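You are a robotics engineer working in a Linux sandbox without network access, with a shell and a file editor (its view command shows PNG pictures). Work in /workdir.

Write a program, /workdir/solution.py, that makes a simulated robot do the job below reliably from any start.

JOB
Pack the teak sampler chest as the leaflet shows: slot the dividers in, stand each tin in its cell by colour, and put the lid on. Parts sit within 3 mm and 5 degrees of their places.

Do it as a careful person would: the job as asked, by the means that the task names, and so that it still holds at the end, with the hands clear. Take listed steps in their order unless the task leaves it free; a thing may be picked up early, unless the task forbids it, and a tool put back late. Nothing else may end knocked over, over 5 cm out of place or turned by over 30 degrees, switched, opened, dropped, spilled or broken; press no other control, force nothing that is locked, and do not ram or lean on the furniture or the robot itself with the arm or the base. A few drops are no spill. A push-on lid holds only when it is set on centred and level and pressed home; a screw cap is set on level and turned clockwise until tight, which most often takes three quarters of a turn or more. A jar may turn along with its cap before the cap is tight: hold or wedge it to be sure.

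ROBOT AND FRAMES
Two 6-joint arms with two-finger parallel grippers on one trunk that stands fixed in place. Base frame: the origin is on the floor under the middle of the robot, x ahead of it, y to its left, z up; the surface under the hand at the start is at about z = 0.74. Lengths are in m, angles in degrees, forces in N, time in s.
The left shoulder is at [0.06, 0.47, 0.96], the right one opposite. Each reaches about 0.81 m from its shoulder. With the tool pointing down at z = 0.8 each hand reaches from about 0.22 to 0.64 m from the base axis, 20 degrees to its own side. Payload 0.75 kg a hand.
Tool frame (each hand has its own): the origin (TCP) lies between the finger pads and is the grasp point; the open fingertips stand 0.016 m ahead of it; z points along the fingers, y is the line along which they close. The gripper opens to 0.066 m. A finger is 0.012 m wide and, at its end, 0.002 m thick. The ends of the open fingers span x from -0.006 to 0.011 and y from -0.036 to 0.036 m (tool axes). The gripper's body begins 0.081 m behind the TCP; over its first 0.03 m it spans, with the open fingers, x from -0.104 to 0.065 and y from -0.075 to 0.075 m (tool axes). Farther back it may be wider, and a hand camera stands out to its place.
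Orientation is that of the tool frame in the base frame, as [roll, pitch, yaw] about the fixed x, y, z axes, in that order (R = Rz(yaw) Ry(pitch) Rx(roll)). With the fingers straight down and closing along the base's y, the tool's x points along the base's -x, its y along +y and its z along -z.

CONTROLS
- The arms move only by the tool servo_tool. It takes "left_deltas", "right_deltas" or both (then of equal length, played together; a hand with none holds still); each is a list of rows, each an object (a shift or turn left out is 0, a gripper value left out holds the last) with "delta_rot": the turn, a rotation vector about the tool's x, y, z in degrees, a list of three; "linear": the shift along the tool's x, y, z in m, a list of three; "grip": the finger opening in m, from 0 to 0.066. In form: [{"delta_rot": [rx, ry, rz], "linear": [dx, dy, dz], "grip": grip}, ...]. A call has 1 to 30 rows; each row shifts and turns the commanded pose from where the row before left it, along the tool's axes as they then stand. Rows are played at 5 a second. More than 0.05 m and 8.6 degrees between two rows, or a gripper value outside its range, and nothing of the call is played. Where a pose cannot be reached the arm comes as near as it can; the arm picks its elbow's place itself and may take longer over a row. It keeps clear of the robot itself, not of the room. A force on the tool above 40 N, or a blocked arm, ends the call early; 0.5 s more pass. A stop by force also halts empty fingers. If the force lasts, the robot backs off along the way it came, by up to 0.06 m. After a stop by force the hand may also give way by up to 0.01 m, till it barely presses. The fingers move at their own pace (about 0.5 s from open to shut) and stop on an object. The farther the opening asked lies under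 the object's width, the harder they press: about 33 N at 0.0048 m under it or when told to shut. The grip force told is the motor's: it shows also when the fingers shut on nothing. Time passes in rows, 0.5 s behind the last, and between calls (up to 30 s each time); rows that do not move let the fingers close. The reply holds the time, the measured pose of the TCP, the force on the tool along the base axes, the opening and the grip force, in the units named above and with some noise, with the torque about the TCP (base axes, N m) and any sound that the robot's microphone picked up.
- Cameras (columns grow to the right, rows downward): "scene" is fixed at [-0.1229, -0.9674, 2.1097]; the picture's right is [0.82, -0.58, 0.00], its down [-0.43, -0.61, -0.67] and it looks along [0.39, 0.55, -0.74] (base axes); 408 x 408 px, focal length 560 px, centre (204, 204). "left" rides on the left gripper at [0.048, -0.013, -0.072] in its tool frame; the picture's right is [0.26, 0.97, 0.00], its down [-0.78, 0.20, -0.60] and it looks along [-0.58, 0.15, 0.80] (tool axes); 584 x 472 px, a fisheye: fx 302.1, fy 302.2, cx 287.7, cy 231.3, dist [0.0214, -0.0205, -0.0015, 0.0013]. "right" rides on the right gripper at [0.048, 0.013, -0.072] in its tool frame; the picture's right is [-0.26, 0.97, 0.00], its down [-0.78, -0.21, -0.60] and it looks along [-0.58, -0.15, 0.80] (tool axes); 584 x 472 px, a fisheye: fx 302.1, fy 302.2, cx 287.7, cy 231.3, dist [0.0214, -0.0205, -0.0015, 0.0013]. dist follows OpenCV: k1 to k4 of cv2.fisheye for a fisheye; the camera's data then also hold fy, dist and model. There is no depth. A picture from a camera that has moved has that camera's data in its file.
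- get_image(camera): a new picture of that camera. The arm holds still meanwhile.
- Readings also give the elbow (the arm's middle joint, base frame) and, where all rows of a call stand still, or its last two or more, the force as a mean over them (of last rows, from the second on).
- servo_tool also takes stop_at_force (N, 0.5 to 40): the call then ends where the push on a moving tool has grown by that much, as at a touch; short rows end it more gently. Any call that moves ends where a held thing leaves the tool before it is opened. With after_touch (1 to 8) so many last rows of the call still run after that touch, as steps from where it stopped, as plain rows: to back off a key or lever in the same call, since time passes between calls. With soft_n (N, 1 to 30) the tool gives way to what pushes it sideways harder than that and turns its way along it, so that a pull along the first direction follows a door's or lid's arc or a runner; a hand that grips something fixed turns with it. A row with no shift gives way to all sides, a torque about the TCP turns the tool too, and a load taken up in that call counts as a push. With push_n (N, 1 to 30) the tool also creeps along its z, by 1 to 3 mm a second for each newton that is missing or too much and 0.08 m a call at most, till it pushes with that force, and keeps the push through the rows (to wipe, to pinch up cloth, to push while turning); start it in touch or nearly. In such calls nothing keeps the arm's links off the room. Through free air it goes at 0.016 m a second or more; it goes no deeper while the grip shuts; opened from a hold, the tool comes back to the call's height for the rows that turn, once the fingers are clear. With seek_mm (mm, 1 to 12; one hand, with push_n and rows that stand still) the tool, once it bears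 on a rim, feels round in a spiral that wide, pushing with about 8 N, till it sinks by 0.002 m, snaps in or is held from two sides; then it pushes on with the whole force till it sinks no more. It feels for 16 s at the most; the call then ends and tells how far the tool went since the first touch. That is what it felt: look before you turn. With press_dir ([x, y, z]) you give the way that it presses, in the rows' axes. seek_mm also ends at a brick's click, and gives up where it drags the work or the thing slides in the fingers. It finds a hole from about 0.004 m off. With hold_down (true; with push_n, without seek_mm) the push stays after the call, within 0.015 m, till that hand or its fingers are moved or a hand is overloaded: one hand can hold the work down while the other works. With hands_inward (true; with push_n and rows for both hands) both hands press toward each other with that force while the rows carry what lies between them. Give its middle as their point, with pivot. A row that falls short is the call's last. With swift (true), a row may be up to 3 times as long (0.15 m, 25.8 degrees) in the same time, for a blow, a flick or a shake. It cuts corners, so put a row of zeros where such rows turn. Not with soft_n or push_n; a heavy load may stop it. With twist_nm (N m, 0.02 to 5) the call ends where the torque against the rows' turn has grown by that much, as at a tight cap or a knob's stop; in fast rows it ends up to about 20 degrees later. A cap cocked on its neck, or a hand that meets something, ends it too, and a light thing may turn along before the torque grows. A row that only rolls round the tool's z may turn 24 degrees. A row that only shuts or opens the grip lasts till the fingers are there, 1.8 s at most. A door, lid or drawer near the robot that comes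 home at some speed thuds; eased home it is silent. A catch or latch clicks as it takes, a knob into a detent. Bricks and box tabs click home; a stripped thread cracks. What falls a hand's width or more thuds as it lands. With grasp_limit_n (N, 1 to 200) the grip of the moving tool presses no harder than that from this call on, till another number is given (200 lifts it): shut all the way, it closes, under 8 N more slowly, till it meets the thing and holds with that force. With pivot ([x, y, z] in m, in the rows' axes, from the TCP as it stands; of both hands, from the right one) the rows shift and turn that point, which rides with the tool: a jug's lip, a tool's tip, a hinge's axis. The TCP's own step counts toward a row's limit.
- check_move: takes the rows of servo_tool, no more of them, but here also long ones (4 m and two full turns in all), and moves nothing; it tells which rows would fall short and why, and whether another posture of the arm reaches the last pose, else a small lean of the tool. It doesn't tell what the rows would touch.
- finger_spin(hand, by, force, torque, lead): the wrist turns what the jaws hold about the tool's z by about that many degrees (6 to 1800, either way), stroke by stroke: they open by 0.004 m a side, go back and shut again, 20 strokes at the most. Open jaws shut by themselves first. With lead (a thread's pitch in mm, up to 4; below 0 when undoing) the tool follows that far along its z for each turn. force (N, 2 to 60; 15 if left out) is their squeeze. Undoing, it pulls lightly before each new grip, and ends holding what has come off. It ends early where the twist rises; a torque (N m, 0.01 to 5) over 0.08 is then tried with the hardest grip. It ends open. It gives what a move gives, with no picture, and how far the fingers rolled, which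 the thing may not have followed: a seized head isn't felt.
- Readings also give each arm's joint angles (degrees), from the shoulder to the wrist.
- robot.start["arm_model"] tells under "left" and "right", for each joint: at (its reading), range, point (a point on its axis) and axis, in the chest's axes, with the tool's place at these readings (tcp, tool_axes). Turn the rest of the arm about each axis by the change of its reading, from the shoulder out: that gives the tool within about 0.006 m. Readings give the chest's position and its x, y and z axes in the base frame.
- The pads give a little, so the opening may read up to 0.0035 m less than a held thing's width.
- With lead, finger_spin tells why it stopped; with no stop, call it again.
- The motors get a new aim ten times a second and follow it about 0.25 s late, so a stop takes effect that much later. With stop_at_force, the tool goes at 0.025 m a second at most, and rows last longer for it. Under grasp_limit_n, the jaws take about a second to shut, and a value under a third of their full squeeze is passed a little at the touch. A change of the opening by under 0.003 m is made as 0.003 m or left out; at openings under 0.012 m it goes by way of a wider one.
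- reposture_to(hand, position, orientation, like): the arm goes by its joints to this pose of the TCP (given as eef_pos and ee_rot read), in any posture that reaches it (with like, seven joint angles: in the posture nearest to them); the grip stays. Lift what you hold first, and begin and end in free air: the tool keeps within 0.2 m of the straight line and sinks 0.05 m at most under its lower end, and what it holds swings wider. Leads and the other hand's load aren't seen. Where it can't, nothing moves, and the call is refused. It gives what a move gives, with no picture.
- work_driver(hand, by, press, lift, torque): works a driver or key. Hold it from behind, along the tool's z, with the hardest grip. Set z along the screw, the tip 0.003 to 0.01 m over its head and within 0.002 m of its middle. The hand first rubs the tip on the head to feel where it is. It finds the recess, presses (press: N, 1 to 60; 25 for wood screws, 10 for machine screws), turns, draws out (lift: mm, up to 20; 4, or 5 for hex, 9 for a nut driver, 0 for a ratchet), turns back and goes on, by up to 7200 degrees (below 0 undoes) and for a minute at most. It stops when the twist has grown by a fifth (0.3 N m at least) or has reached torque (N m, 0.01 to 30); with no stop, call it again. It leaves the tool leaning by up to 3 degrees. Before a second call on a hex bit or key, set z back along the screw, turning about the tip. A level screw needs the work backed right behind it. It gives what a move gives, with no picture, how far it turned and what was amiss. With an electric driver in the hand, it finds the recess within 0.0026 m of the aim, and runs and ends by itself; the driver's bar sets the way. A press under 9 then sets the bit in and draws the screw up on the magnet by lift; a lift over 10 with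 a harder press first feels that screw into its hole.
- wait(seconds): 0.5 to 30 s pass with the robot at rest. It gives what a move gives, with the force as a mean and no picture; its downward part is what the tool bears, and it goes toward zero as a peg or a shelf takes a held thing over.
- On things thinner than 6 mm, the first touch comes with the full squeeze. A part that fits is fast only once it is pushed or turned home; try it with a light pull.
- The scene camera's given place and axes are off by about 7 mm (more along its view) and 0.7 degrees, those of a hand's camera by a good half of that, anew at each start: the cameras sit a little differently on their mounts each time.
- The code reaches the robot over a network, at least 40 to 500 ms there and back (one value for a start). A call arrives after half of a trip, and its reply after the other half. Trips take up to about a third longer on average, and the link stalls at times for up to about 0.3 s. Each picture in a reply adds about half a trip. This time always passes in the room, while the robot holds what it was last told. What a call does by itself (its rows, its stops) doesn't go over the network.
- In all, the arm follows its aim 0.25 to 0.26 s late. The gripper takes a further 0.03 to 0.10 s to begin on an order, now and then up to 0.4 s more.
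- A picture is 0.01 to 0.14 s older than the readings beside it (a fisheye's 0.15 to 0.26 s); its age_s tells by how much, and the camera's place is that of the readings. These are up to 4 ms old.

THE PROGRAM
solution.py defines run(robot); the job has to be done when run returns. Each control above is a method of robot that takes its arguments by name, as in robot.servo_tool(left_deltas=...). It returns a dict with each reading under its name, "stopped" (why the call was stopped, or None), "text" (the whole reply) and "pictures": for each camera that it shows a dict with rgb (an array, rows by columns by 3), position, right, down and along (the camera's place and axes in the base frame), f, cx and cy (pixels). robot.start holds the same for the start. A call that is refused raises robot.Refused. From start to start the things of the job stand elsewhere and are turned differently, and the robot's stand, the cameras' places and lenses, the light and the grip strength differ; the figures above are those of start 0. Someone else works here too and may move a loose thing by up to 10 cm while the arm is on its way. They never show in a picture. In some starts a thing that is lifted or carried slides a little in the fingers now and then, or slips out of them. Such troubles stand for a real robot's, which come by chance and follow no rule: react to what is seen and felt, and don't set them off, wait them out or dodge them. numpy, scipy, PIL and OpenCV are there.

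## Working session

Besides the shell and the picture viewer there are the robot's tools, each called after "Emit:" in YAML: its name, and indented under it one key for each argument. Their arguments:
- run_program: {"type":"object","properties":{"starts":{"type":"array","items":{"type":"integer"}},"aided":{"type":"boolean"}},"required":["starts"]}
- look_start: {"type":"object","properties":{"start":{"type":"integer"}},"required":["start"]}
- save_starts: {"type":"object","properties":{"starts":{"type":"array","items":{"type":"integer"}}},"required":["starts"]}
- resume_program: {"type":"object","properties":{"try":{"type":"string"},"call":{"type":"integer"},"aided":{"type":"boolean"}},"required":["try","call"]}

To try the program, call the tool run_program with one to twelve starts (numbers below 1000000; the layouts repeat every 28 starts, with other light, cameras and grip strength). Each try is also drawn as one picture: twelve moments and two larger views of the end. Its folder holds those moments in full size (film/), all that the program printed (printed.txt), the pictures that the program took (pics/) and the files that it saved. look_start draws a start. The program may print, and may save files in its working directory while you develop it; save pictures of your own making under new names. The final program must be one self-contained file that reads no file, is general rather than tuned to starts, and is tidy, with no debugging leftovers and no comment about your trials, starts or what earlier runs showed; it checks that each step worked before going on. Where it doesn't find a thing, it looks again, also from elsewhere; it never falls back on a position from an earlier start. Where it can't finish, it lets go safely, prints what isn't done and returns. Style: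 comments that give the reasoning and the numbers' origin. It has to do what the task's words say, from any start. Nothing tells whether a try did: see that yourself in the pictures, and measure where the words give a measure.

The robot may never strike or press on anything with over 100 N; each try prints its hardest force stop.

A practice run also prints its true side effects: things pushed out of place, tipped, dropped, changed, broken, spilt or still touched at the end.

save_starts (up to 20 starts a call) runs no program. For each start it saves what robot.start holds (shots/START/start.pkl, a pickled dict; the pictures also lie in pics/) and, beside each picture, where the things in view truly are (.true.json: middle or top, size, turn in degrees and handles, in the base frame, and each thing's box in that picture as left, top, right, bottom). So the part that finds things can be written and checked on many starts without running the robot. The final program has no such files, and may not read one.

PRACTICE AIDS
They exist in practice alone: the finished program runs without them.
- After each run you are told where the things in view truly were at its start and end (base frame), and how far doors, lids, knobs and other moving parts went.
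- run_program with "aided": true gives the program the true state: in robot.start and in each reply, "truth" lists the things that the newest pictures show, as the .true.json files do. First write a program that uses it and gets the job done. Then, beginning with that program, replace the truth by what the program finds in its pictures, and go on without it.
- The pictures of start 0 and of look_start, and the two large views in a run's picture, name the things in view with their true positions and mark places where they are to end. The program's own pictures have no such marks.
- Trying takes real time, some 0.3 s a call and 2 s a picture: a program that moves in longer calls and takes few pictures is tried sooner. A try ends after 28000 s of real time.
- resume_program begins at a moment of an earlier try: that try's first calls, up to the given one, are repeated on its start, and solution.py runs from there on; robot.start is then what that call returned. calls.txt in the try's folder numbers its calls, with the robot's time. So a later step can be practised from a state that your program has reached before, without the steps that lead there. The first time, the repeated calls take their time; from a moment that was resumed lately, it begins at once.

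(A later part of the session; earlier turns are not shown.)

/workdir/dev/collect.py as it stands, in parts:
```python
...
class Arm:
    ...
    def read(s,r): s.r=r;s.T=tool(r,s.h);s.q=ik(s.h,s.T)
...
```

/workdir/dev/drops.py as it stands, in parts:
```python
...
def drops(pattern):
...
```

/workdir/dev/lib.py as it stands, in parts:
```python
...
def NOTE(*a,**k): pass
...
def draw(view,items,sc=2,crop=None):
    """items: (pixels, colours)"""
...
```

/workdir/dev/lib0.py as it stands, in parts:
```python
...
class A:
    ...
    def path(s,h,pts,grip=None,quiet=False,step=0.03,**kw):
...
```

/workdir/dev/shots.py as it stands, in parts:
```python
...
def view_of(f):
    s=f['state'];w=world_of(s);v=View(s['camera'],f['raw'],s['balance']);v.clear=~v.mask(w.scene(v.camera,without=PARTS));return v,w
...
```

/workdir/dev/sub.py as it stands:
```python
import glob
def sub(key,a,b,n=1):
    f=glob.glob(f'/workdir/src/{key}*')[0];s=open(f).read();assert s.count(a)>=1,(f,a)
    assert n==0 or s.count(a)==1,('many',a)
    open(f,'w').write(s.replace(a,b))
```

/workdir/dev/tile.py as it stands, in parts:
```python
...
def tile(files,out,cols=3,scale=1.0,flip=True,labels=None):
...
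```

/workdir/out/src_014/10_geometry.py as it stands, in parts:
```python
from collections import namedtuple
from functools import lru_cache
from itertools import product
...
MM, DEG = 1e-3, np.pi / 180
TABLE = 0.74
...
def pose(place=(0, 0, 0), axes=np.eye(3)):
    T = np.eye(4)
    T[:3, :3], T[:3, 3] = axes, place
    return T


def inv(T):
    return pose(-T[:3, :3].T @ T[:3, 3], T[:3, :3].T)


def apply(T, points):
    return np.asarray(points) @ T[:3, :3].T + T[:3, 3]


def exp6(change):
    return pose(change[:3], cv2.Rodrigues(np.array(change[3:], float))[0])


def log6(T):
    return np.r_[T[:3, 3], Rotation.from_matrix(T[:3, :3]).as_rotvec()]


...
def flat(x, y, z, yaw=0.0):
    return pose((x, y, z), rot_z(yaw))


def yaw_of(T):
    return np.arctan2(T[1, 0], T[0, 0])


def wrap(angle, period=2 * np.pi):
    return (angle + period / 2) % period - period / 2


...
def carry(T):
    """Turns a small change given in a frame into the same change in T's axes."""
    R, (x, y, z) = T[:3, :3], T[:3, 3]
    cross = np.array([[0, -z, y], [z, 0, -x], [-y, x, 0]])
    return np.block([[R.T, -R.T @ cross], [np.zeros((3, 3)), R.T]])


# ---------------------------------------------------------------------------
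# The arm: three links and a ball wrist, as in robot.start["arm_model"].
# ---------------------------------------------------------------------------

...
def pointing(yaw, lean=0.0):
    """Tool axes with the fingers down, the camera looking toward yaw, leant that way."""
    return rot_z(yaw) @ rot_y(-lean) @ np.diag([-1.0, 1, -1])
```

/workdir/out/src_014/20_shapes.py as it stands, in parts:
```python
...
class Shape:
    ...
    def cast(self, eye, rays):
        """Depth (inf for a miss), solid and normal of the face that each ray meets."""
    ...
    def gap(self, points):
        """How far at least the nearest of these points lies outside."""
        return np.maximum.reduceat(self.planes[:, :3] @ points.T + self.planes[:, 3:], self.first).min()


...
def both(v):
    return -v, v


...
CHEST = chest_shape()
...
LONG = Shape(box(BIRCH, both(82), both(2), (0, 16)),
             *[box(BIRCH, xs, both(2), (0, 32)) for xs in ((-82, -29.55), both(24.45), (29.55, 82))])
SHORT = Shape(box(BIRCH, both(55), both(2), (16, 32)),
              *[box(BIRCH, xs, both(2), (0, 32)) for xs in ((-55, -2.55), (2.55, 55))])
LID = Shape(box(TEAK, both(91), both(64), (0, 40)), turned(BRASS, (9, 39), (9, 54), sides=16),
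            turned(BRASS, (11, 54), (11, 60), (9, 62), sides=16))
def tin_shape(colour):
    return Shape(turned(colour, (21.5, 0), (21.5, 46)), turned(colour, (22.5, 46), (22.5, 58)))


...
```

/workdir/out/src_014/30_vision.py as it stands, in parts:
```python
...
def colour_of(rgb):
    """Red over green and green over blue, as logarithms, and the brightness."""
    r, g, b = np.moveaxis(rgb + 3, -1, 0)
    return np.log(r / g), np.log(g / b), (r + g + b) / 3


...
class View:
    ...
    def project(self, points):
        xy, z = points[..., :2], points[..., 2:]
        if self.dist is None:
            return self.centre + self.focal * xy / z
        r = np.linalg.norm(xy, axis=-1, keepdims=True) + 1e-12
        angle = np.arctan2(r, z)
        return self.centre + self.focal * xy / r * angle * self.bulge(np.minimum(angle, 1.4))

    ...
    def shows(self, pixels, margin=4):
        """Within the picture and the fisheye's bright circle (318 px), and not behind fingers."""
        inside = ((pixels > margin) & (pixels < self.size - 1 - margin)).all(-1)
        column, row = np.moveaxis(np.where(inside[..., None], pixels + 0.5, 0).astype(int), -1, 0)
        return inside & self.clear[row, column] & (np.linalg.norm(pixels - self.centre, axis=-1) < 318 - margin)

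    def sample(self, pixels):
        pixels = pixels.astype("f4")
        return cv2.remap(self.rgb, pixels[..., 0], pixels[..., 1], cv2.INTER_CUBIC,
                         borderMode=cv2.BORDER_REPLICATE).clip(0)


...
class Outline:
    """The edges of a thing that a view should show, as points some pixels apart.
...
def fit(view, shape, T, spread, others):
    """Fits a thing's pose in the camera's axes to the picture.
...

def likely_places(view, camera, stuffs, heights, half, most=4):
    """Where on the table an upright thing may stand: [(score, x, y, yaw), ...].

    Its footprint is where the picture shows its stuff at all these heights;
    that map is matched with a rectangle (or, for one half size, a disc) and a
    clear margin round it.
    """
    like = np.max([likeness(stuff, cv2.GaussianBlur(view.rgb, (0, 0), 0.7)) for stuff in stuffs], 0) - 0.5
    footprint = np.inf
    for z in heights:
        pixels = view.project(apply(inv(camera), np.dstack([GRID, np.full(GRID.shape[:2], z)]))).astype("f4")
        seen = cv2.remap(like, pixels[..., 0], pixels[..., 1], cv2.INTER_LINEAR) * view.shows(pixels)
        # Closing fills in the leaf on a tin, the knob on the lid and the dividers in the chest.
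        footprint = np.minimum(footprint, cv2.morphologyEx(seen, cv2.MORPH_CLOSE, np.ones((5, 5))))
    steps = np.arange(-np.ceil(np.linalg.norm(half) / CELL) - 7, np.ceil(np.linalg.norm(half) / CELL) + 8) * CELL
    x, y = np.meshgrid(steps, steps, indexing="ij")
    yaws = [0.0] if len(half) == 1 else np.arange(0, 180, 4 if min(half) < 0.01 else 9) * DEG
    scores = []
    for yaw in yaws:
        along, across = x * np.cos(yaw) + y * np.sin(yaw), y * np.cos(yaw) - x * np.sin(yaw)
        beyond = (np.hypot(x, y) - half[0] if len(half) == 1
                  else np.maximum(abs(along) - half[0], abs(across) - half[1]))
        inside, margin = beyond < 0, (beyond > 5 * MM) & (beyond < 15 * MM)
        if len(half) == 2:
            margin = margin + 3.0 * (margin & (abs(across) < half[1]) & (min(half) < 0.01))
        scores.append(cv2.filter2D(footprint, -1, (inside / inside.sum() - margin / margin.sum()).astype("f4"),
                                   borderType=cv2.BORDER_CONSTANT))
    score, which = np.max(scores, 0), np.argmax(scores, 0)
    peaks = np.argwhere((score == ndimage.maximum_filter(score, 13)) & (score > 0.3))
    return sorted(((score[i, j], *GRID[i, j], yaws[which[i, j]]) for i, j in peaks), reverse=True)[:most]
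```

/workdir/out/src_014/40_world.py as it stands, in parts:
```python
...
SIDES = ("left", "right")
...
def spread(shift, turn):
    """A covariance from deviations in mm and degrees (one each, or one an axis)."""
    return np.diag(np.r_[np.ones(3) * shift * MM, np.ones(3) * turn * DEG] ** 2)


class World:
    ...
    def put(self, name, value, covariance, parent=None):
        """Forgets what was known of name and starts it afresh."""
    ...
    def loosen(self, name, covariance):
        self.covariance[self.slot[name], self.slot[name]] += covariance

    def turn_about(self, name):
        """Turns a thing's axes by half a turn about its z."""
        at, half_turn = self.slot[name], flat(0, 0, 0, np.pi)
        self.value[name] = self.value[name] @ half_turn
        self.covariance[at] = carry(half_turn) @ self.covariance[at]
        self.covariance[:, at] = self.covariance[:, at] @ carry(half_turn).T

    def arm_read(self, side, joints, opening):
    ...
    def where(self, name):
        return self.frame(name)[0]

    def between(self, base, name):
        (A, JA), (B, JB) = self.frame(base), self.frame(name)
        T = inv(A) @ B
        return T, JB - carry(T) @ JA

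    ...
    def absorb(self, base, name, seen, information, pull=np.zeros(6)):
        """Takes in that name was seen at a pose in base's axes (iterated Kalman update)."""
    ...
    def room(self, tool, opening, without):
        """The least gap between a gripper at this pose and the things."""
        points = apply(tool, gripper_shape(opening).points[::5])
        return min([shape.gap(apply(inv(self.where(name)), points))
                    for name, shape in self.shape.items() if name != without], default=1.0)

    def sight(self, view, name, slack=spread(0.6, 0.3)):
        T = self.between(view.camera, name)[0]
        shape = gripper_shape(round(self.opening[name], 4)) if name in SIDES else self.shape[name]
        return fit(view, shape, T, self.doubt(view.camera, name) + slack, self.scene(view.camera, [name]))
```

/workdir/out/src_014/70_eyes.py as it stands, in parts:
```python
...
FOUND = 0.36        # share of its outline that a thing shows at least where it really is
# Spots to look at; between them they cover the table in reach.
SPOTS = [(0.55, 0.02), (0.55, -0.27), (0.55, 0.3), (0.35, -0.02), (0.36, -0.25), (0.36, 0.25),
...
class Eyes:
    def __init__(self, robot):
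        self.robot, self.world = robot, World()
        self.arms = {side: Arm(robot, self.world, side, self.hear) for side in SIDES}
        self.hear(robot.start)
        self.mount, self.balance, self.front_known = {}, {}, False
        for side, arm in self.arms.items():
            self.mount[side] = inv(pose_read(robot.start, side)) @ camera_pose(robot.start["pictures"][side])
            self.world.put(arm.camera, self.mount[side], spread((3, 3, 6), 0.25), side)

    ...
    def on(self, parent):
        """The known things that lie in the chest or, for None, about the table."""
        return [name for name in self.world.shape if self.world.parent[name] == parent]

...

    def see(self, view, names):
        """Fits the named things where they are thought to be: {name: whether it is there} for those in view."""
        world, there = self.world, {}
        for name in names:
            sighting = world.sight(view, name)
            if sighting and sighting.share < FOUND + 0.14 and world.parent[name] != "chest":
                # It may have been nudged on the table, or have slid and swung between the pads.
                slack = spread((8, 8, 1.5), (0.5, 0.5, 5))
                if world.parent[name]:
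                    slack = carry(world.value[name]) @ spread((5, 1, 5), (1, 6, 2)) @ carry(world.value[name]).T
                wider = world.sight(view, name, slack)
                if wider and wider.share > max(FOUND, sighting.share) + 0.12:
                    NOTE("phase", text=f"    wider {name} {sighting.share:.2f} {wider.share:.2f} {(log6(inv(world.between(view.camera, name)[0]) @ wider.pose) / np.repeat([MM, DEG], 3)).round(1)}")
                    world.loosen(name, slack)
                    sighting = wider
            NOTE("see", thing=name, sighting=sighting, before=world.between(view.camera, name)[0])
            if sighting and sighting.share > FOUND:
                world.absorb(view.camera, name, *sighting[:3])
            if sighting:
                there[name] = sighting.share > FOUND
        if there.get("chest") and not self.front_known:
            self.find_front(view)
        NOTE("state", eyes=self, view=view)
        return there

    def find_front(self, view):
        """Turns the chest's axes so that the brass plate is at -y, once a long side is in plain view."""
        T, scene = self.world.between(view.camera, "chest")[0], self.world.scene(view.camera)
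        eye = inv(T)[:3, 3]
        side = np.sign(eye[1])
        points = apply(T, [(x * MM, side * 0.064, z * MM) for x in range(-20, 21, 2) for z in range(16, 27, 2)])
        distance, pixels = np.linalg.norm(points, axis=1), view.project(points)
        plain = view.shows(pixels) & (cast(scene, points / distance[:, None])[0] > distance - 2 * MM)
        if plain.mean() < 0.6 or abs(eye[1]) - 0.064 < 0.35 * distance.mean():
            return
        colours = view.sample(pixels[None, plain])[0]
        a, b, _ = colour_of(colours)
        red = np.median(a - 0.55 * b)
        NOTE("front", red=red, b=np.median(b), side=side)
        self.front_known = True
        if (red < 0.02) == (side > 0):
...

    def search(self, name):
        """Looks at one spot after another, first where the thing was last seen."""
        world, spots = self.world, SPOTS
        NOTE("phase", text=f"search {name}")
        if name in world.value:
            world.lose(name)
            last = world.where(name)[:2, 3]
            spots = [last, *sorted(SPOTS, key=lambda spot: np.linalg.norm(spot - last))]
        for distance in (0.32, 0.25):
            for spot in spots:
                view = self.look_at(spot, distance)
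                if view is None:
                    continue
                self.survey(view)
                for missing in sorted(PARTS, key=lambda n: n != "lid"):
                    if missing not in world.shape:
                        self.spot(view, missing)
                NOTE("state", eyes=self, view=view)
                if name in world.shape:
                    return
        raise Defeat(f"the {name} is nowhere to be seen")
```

View /workdir/out/t.png

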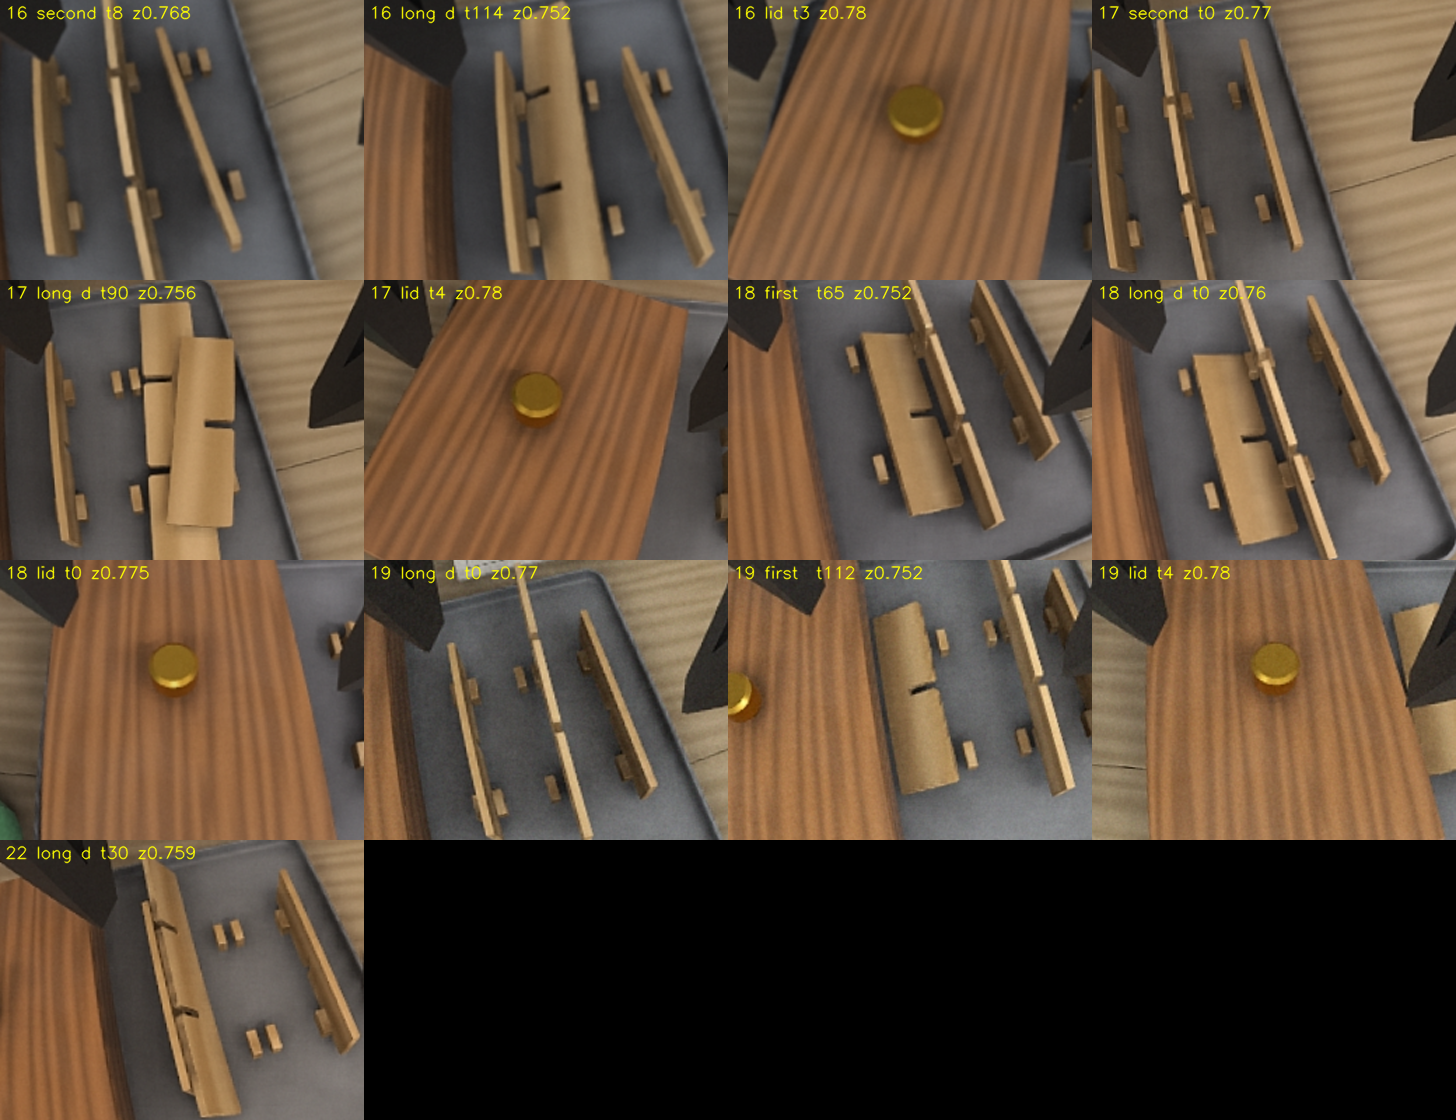

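```bash
cd /workdir/dev && cat > ../src/60_parts.py <<'EOF'


# ---------------------------------------------------------------------------
# The parts, in the leaflet's order. The chest's x runs along it and its brass
# plate, the front, is on its -y side; cells are 54 mm apart, the floor at 13.
# ---------------------------------------------------------------------------

@dataclass
class Part:
    """Lengths in mm and angles in degrees, in the part's own axes."""
    shape: Shape
    footprint: tuple        # heights and half sizes of the patch that is searched for
    holds: list             # x, y, z of the fingertips and the way the hand faces
    width: float            # between the fingers
    opening: float          # of the fingers on the way down
    leeway: float           # by how much they may miss the hold
    squeeze: float          # N
    play: tuple             # by how much it may shift and turn between the pads at a touch
    seat: tuple = None      # in the chest's axes
    facings: tuple = ()     # the ways the hand may face there
    tight: tuple = None     # by how much it may be off along and across as it enters
    watched: bool = False   # whether the other hand's camera is needed to put it in
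    fallen: tuple = ()      # for each footprint after a fall: its (roll about x, lift off the floor)
    along: tuple = ()       # where along its length a fallen one can be taken
    mark: tuple = ()        # flat patches (normal, points) with something that shows which end is up


def divider(shape, length, notches, notch_heights, holds, along, **more):
    """It stands between blocks 10 mm high, and may come down on them or lean on them."""
    strip = [(notch + x, z) for notch in notches for x in range(-9, 10) for z in notch_heights]
    return Part(shape, ((8, 28), (length / 2, 3)), holds, width=4, opening=30, leeway=1.5, squeeze=15, play=(0.5, 1),
                watched=True, along=along, mark=[((0, s, 0), [(x, 2 * s, z) for x, z in strip]) for s in (-1, 1)],
                fallen=[(((18, 34), (length / 2, 3)), [(0, 8), (-30, 0), (30, 0)]),
                        (((9,), (length / 2, 13)), [(65, 0), (90, 1), (90, 9), (115, 0)])], **more)


def short_divider(x):
    """Held 18 mm off its middle, so that the fingers come down beside the long one."""
    return divider(SHORT, 110, [0], range(3, 14, 2), [(-18, 0, 19, 0), (18, 0, 19, 180)], (-48, -20, 20, 48),
                   seat=(x, 0, 13), facings=(90, -90), tight=(0.6, 0.35))


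def tin(colour, column, row):
    """The fingers stand on the cell's diagonal, where the neighbours leave room."""
    leaf = [(x, y, 58) for x in range(-14, 15, 2) for y in range(-14, 15, 2) if np.hypot(x, y) < 15]
    return Part(tin_shape(colour), ((12, 57), (21,)), [(0, 0, 43, yaw) for yaw in range(0, 360, 15)],
                width=45, opening=66, leeway=2.5, squeeze=10, play=(0.4, 0.2), seat=(54 * column, 27 * row, 12.4),
                facings=(45, 135, -45, -135), tight=(1.8, 1.8), along=(-11, 0, 11), mark=[((0, 0, 1), leaf)],
                fallen=[(((20, 60), (20,)), [(0, 5)]), (((13, 31), (19, 29)), [(90, 0)])])


PARTS = {
    "chest": Part(CHEST, ((5, 44), (88, 61)), [(0, y, 25, yaw) for y in both(58) for yaw in (0, 180)]
                  + [(x, 0, 25, yaw) for x in both(85) for yaw in (90, -90)],
                  width=12, opening=46, leeway=4, squeeze=40, play=(1, 1)),
    "long divider": divider(LONG, 164, both(27), range(19, 30, 2), [(0, 0, 19, 0), (0, 0, 19, 180)],
                            (-72, -55, 55, 72), seat=(0, 0, 13), facings=(0, 180), tight=(0.7, 0.35)),
    "first short divider": short_divider(-27),
    "second short divider": short_divider(27),
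    "yellow tin": tin(YELLOW, -1, 1), "black tin": tin(BLACK, 0, 1), "red tin": tin(RED, 1, 1),
    "blue tin": tin(BLUE, -1, -1), "white tin": tin(WHITE, 0, -1), "green tin": tin(GREEN, 1, -1),
    "lid": Part(LID, ((3, 39), (90, 63)), [(0, 0, 45, 0), (0, 0, 45, 180)], width=22, opening=50, leeway=1.5,
                squeeze=20, play=(0.5, 1), seat=(0, 0, 40), facings=(0, 180), watched=True,
                fallen=[(((8, 44), (90, 63)), [(0, 5)]), (((40, 75), (90, 63)), [(0, 38)])]),
}
TINS = [name for name in PARTS if name.endswith("tin")]
FINGERTIPS = np.array([3.7, 0, 16]) * MM
TRAY_FLOOR = TABLE + 4 * MM
RIM = 48 * MM


def hold_pose(hold, lean):
    """The tool's pose in the thing's axes; it leans about the line along which it closes."""
    return pose(np.array(hold[:3]) * MM, pointing(hold[3] * DEG, lean * DEG)) @ pose(-FINGERTIPS)


def raised(T, by):
    return pose((0, 0, by)) @ T


def rolled(shape, angle):
    """A turn about the x axis through a shape's middle."""
    return pose(shape.middle) @ exp6([0, 0, 0, angle, 0, 0]) @ pose(-shape.middle)


def stance(shape, roll, lift):
    """A shape's pose over the middle of its footprint."""
    T = rolled(shape, roll * DEG)
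    return raised(T, lift * MM - apply(T, shape.corners)[:, 2].min())


def lying(T):
    return abs(T[2, 2]) < np.cos(50 * DEG)
EOF
python3 - <<'EOF'
from sub import sub
sub('10','from collections import namedtuple\n','from collections import Counter, namedtuple\nfrom dataclasses import dataclass\n')
sub('10','''    return np.block([[R.T, -R.T @ cross], [np.zeros((3, 3)), R.T]])
''','''    return np.block([[R.T, -R.T @ cross], [np.zeros((3, 3)), R.T]])


def carried(covariance, T):
    return carry(T) @ covariance @ carry(T).T
''')
sub('40','''    def turn_about(self, name):
        """Turns a thing's axes by half a turn about its z."""
        at, half_turn = self.slot[name], flat(0, 0, 0, np.pi)
        self.value[name] = self.value[name] @ half_turn
        self.covariance[at] = carry(half_turn) @ self.covariance[at]
        self.covariance[:, at] = self.covariance[:, at] @ carry(half_turn).T
''','''    def sliding(self, name, shift, turn):
        """The spread, in a thing's own axes, of its sliding on the table however it lies."""
        return carried(spread((shift, shift, 0), (0, 0, turn)), pose(axes=self.where(name)[:3, :3]))

    def nudge(self, name, shift, turn):
        self.loosen(name, self.sliding(name, shift, turn))

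    def turn_about(self, name, half_turn):
        """Gives a thing the other axes in which its outline is the same."""
        at = self.slot[name]
        self.value[name] = self.value[name] @ half_turn
        self.covariance[at] = carry(half_turn) @ self.covariance[at]
        self.covariance[:, at] = self.covariance[:, at] @ carry(half_turn).T
''')
sub('30','''            margin = margin + 3.0 * (margin & (abs(across) < half[1]) & (min(half) < 0.01))''','''            margin = margin + 3.0 * (margin & (abs(across) < half[1]) & thin)''')
sub('30','''    yaws = [0.0] if len(half) == 1 else np.arange(0, 180, 4 if min(half) < 0.01 else 9) * DEG''','''    thin = min(half) < 15 * MM
    yaws = [0.0] if len(half) == 1 else np.arange(0, 180, 4 if thin else 9) * DEG''')
s=open('../src/70_eyes.py').read()
a=s.index('    def see(self, view, names):');b=s.index('    def search(self, name):')
s=s[:a]+'''    def see(self, view, names):
        """Fits the named things where they are thought to be: {name: whether it is there} for those in view."""
        world, there = self.world, {}
        for name in names:
            sighting = world.sight(view, name)
            if sighting and sighting.share < FOUND + 0.14 and (world.parent[name] != "chest" or name in TINS):
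                # It may have been nudged, or have slid and swung between the pads.
                slack = world.sliding(name, 3 if world.parent[name] else 8, 5) + spread(1, 0.5)
                if world.parent[name] in SIDES:
                    slack = carried(spread((5, 1, 5), (1, 6, 2)), world.value[name])
                wider = world.sight(view, name, slack)
                if wider and wider.share > max(FOUND, sighting.share) + 0.12:
                    NOTE("phase", text=f"    wider {name} {sighting.share:.2f} {wider.share:.2f} {(log6(inv(world.between(view.camera, name)[0]) @ wider.pose) / np.repeat([MM, DEG], 3)).round(1)}")
                    world.loosen(name, slack)
                    sighting = wider
            NOTE("see", thing=name, sighting=sighting, before=world.between(view.camera, name)[0])
            if sighting:
                there[name] = sighting.share > FOUND
            if there.get(name):
                world.absorb(view.camera, name, *sighting[:3])
                if name in self.unsure:
                    self.find_front(view) if name == "chest" else self.find_top(view, name)
        NOTE("state", eyes=self, view=view)
        return there

    def patch(self, view, T, normal, points):
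        """The colours of a flat patch (mm, in T's axes); None unless it is in plain view at over 20 degrees."""
        points = apply(T, np.array(points) * MM)
        distance, pixels = np.linalg.norm(points, axis=1), view.project(points)
        rays = points / distance[:, None]
        plain = view.shows(pixels) & (cast(self.world.scene(view.camera), rays)[0] > distance - 2 * MM)
        if plain.mean() < 0.7 or (rays @ T[:3, :3] @ normal).mean() > -0.35:
            return None
        return view.sample(pixels[None, plain])[0]

    def find_front(self, view):
        """Turns the chest's axes so that the brass plate is at -y, once a long side is in plain view."""
        T = self.world.between(view.camera, "chest")[0]
        side = np.sign(inv(T)[1, 3])
        colours = self.patch(view, T, (0, side, 0), [(x, 64 * side, z) for x in range(-20, 21, 2) for z in range(16, 27, 2)])
        if colours is not None:
            a, b, _ = colour_of(colours)
            NOTE("front", red=np.median(a - 0.55 * b), b=np.median(b), side=side)
            self.unsure.remove("chest")
            if (np.median(a - 0.55 * b) < 0.02) == (side > 0):
                self.world.turn_about("chest", flat(0, 0, 0, np.pi))

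    def find_top(self, view, name):
        """Tells a fallen part's top from its foot by the leaf or the notches, once either end is in plain view."""
        part, T = PARTS[name], self.world.between(view.camera, name)[0]
        contrasts = np.full(2, np.nan)
        for end, (normal, points) in product((0, 1), part.mark):
            colours = self.patch(view, T @ rolled(part.shape, end * np.pi), normal, points)
            if colours is not None:
                light = np.percentile(colours, (8, 92), axis=0) + 30
                contrasts[end] = np.log(light[1] / light[0]).max()
        NOTE("top", thing=name, contrasts=contrasts)
        marked, plain = np.nan_to_num(contrasts, nan=MARKED)
        if abs(marked - plain) > 0.08:
            self.unsure.remove(name)
            if plain > marked:
                self.world.turn_about(name, rolled(part.shape, np.pi))

    def spot(self, view, name, within=1.0, fallen=False):
        """Looks all over a picture for a thing that is not where it was, or not yet known."""
        part, world = PARTS[name], self.world
        last = world.where(name) if name in world.value else None
        inside = self.on("chest") if name == "chest" else []
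        stuffs = {PARTS[thing].shape.stuff[0] for thing in (name, *inside) if thing == name or thing in TINS}
        floor = TABLE if name == "chest" else TRAY_FLOOR
        camera, scene = world.where(view.camera), world.scene(view.camera, [name, *inside])
        tilt = np.sqrt(np.diag(world.doubt(None, view.camera))[3:].max()) / DEG
        twins = [other for other, shape in world.shape.items() if other != name and shape.stuff[0] == part.shape.stuff[0]]
        best, merit = None, 0
        for footprint, stances in [(part.footprint, [None]), *(part.fallen if fallen else [])]:
            heights, half = (np.array(sizes) * MM for sizes in footprint)
            places = likely_places(view, camera, stuffs, floor + heights, half)
            for (score, x, y, yaw), askew in product(places, stances):
                if (score < (0.35 if askew else 0.5) or last is not None and np.linalg.norm(last[:2, 3] - (x, y)) > within
                        or not askew and any(world.shape[twin].gap(apply(inv(world.where(twin)), [(x, y, floor + 0.01)])) < 6 * MM
                                             for twin in twins)):
                    continue
                if last is not None:
                    yaw = yaw_of(last) + wrap(yaw - yaw_of(last), np.pi)
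                if askew:
                    rest = stance(part.shape, *askew)
                    doubt = carried(spread(5, (10 if part.along else 4, 4, 5)), pose(-part.shape.middle, rest[:3, :3]))
                else:
                    rest, doubt = np.eye(4), spread(5 + tilt, (0.5 + tilt, 0.5 + tilt, 5))
                T = inv(camera) @ flat(x, y, floor, yaw) @ rest
                sighting = fit(view, part.shape, T, doubt,
                               scene + [(world.shape[other], T @ world.value[other]) for other in inside])
                NOTE("spot", thing=name, at=(score, x, y, yaw), sighting=sighting, askew=askew)
                # Lid and empty chest are told apart by the knob and the grooves.
                if sighting and sighting.share > FOUND + 0.1 and sighting.least > 0.25:
                    if sighting.share + (0.5 * score if askew else 0.5 * score + 0.05) > merit:
                        best, merit = (sighting, askew, doubt), sighting.share + (0.5 * score if askew else 0.5 * score + 0.05)
        if best:
            sighting, askew, doubt = best
            T = camera @ sighting.pose
            if not askew:
                T = flat(*T[:2, 3], floor, yaw_of(T))
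                doubt = spread((60, 60, 0.2), (0.1, 0.1, 20)) if name == "chest" else spread((60, 60, 1.5), (0.5, 0.5, 20))
            world.shape[name] = part.shape
            world.put(name, T, doubt)
            world.absorb(view.camera, name, *sighting[:3])
            if fallen and part.mark:
                self.unsure.add(name)
                self.find_top(view, name)
            NOTE("phase", text=f"    spotted {name} {world.where(name)[:3, 3].round(3)} {askew} {merit:.2f}")
        return bool(best)

    def survey(self, view):
        """Checks all that lies about; gives what was seen, and whether any of it had been moved."""
        for name in self.on(None):
            self.world.nudge(name, 1, 0.5)
        there = self.see(view, self.on(None))
        moved = [name for name in there if not there[name] and self.spot(view, name, within=0.13)]
        NOTE("state", eyes=self, view=view)
        return there | dict.fromkeys(moved, True), bool(moved)

'''+s[b:]
s=s.replace("self.mount, self.balance, self.front_known = {}, {}, False","self.mount, self.balance = {}, {}\n        self.unsure = {\"chest\"}     # things that may be the other way round")
s=s.replace("# Spots to look at;","MARKED = 0.25       # a leaf or a notch gives its patch more contrast than this, grain and sheen less\n# Spots to look at;")
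open('../src/70_eyes.py','w').write(s)
sub('30','def likely_places(view, camera, stuffs, heights, half, most=4):','def likely_places(view, camera, stuffs, heights, half, most=6):')
EOF
cat > fallen.py <<'EOF'
# fallen.py RUNGLOB regex : offline test of the finder on dropped parts
import sys;sys.path.insert(0,'/workdir/dev')
from drops import *
import lib,re
LOG=[]
def note(n,**k): LOG.append((n,k))
lib.NOTE=note
def eyes_of(w):
    e=Eyes.__new__(Eyes);e.world=w;e.unsure=set();return e
ims=[];labs=[]
for run,name,fs,t in drops(sys.argv[1]):
    if not re.search(sys.argv[2],name) or t is None: continue
    print(run,name,'true',t['centre'],'tilt',t['tilt'],'yaw',t['yaw'])
    for f in fs[:int(sys.argv[3]) if len(sys.argv)>3 else 2]:
        v,w=view_of(f);e=eyes_of(w);LOG.clear();t0=time.time()
        ok=e.spot(v,name,fallen=True)
        sp=sorted([(round(float(k['sighting'].share),2),round(float(k['at'][0]),2),k['askew']) for n,k in LOG if n=='spot' and k['sighting']],key=lambda a:-a[0])[:4]
        if ok:
            T=w.where(name);c=apply(T,PARTS[name].shape.middle)
            print('   ',f['call'],'err',((c-t['centre'])*1000).round(0),'tilt',np.degrees(np.arccos(T[2,2].clip(-1,1))).round(0),[k['contrasts'] for n,k in LOG if n=='top'],sp,f'{time.time()-t0:.1f}s')
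        else: print('   ',f['call'],'NOT FOUND',sp)
        if len(sys.argv)>4:
            items=[]
            if ok: o=Outline(v,w.shape[name],w.between(v.camera,name)[0],w.scene(v.camera,[name]),3);items=[(o.pixels,[[0,255,0]])]
            u=v.project(apply(inv(w.where(v.camera)),t['centre'])).astype(int).clip((100,90),(484,382))
            ims.append(draw(v,items,2,(u[0]-100,u[1]-90,u[0]+100,u[1]+90)));labs.append(f"{run[9:]} {name[:5]} {f['call']}")
if ims: tile(ims,'/workdir/out/t.png',5,0.75,flip=False,labels=labs)
EOF
sed -n 26,40p lib.py; python3 fallen.py '017_*' 'divider|lid' 2
```

```text
def draw(view,items,sc=2,crop=None):
    """items: (pixels, colours)"""
    im=cv2.resize((255*(view.rgb[...,::-1].clip(0,255)*np.array([.85,1,1.1])/255.).clip(0,1)**.75).astype('u1'),None,fx=sc,fy=sc,interpolation=cv2.INTER_CUBIC)
    for px,cols in items:
        for u,c in zip(px,np.broadcast_to(cols,(len(px),3))):
            x,y=np.round((u+.5)*sc-.5).astype(int);cv2.rectangle(im,(x,y),(x+(sc>1),y+(sc>1)),tuple(int(k) for k in c),-1)
    if crop is not None:
        (cx,cy),w,h=crop;im=np.pad(im,((h,h),(w,w),(0,0)));x=int(np.clip(cx,0,583)*sc)+w//2;y=int(np.clip(cy,0,471)*sc)+h//2;im=im[y:y+h,x:x+w]
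    return np.ascontiguousarray(im[::-1,::-1] if view.camera!='scene' else im)
def last_item():
    o,miss,merit,sup=fit.last;return o.pixels,np.where(sup[:,None]>.2,[[0,255,0]],[[0,0,255]])
import inspect
from scipy.spatial import cKDTree
def defaults(f): return {k:v.default for k,v in inspect.signature(f).parameters.items() if v.default is not inspect._empty}
def point_shift(a,b):
017_start16 second short divider true [0.526, 0.126, 0.768] tilt 8 yaw -1.0
    61 err [ 21.  64. -11.] tilt 1.0 [array([nan, nan])] [(0.84, 0.81, (30, 0)), (0.79, 0.67, None), (0.79, 0.81, (0, 8)), (0.78, 0.65, (0, 8))] 0.9s
    63 err [17. 62.  1.] tilt 3.0 [array([nan, nan])] [(0.99, 0.77, (0, 8)), (0.89, 0.65, None), (0.88, 0.66, (-30, 0)), (0.85, 0.77, (30, 0))] 1.0s
017_start16 long divider true [0.556, 0.171, 0.752] tilt 114 yaw -8.0
    93 err [-1. -6.  2.] tilt 116.0 [array([0.74, 0.19])] [(0.79, 0.68, (115, 0)), (0.78, 0.68, (90, 1)), (0.78, 0.68, (90, 9)), (0.72, 0.48, (-30, 0))] 1.1s
    95 err [-1. -6.  1.] tilt 116.0 [array([0.74, 0.2 ])] [(0.77, 0.66, (115, 0)), (0.73, 0.66, (90, 9)), (0.68, 0.66, (65, 0)), (0.64, 0.46, (30, 0))] 1.4s
017_start16 lid true [0.567, 0.289, 0.78] tilt 3 yaw -18.0
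    189 err [-0. -4. -2.] tilt 1.0 [] [(0.81, 0.8, (0, 38)), (0.77, 0.9, (0, 5)), (0.76, 0.88, None)] 0.5s
    191 err [-2. -3. -2.] tilt 2.0 [] [(0.76, 0.74, None), (0.76, 0.78, (0, 5)), (0.75, 0.57, (0, 38))] 0.6s
017_start17 second short divider true [0.561, 0.202, 0.77] tilt 0 yaw 1.0
    54 err [ 1. 88. -9.] tilt 1.0 [array([nan, nan])] [(0.96, 0.58, (0, 8)), (0.94, 0.58, (-30, 0)), (0.89, 0.58, None), (0.89, 0.72, (0, 8))] 0.9s
    56 err [  2.  88. -10.] tilt 0.0 [array([nan, nan])] [(0.84, 0.61, None), (0.84, 0.61, (0, 8)), (0.81, 0.81, (0, 8)), (0.81, 0.58, (0, 8))] 1.0s
017_start17 long divider true [0.569, 0.224, 0.756] tilt 90 yaw -6.0
    80 err [-9. 19.  4.] tilt 0.0 [array([nan, nan])] [(0.78, 0.54, None), (0.56, 0.73, (65, 0)), (0.56, 0.73, (90, 1)), (0.56, 0.73, (90, 9))] 1.2s
    82 err [-5. 18.  4.] tilt 0.0 [array([nan, nan])] [(0.76, 0.55, None), (0.59, 0.56, (0, 8)), (0.56, 0.73, (90, 9)), (0.53, 0.73, (90, 1))] 1.2s
017_start17 lid true [0.562, 0.397, 0.78] tilt 4 yaw -12.0
    180 err [-1.  5. -3.] tilt 1.0 [] [(0.84, 0.87, (0, 5)), (0.83, 0.79, (0, 38)), (0.82, 0.84, None)] 0.5s
    182 err [-1.  4. -3.] tilt 3.0 [] [(0.86, 0.76, (0, 5)), (0.85, 0.73, None), (0.85, 0.58, (0, 38)), (0.41, 0.38, (0, 5))] 0.6s
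017_start18 first short divider true [0.563, 0.187, 0.752] tilt 65 yaw 1.0
    62 err [ 13. -62.  10.] tilt 3.0 [array([nan, nan])] [(0.88, 0.84, (0, 8)), (0.8, 0.62, (-30, 0)), (0.77, 0.75, (90, 1)), (0.74, 0.48, (-30, 0))] 1.0s
    64 err [ 12. -63.  10.] tilt 1.0 [array([ nan, 0.14])] [(0.98, 0.52, (30, 0)), (0.95, 0.9, (0, 8)), (0.8, 0.64, (-30, 0)), (0.73, 0.62, (-30, 0))] 1.1s
017_start18 long divider true [0.57, 0.167, 0.76] tilt 0 yaw 1.0
    86 err [ 2. -3.  1.] tilt 0.0 [array([nan, nan])] [(0.64, 0.49, (0, 8)), (0.56, 0.49, (-30, 0)), (0.51, 0.55, (90, 9)), (0.48, 0.55, (90, 1))] 1.1s
    88 err [ 1. -3.  1.] tilt 1.0 [array([nan, nan])] [(0.77, 0.52, None), (0.65, 0.52, (0, 8)), (0.55, 0.52, (-30, 0)), (0.5, 0.53, (90, 9))] 1.4s
017_start18 lid true [0.573, 0.31, 0.775] tilt 0 yaw 3.0
    174 err [ 4.  3. -1.] tilt 0.0 [] [(0.79, 0.84, None), (0.78, 0.82, (0, 5)), (0.59, 0.79, (0, 38))] 0.5s
    176 err [ 5.  2. -1.] tilt 0.0 [] [(0.91, 0.77, None), (0.91, 0.76, (0, 5)), (0.59, 0.55, (0, 38)), (0.48, 0.43, (0, 5))] 0.6s
017_start19 long divider true [0.59, 0.166, 0.77] tilt 0 yaw -1.0
    55 NOT FOUND [(0.35, 0.52, (0, 8)), (0.32, 0.52, (0, 8)), (0.31, 0.52, (30, 0)), (0.3, 0.52, (0, 8))]
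    57 NOT FOUND [(0.44, 0.53, (-30, 0)), (0.36, 0.53, (-30, 0)), (0.29, 0.53, (-30, 0)), (0.28, 0.53, (-30, 0))]
017_start19 first short divider true [0.582, 0.23, 0.752] tilt 112 yaw 1.0
    79 err [ 3. -2. -1.] tilt 113.0 [array([0.22, 0.8 ])] [(0.85, 0.62, (30, 0)), (0.84, 0.62, (0, 8)), (0.84, 0.59, (0, 8)), (0.83, 0.59, None)] 1.0s
    81 err [ 4. -2. -0.] tilt 113.0 [array([0.22, 0.92])] [(0.79, 0.62, None), (0.79, 0.86, (90, 9)), (0.78, 0.86, (65, 0)), (0.78, 0.86, (90, 1))] 1.4s
017_start19 lid true [0.568, 0.324, 0.78] tilt 4 yaw 8.0
    160 err [ 3. -2. -3.] tilt 2.0 [] [(0.79, 0.83, (0, 5)), (0.77, 0.8, None), (0.77, 0.76, (0, 38))] 0.6s
    162 err [ 5. -2. -2.] tilt 3.0 [] [(0.8, 0.7, None), (0.8, 0.74, (0, 5)), (0.79, 0.6, (0, 38))] 0.6s
017_start22 long divider true [0.588, 0.257, 0.759] tilt 30 yaw 7.0
    50 err [ 5. -2. -2.] tilt 30.0 [array([0.79, 0.21])] [(0.91, 0.7, (-30, 0)), (0.85, 0.7, None), (0.71, 0.7, (30, 0)), (0.69, 0.74, (65, 0))] 1.0s
    52 err [ 3. -3.  0.] tilt 30.0 [array([0.71, 0.19])] [(0.87, 0.69, (-30, 0)), (0.82, 0.69, None), (0.81, 0.69, (0, 8)), (0.72, 0.77, (115, 0))] 1.3s
```

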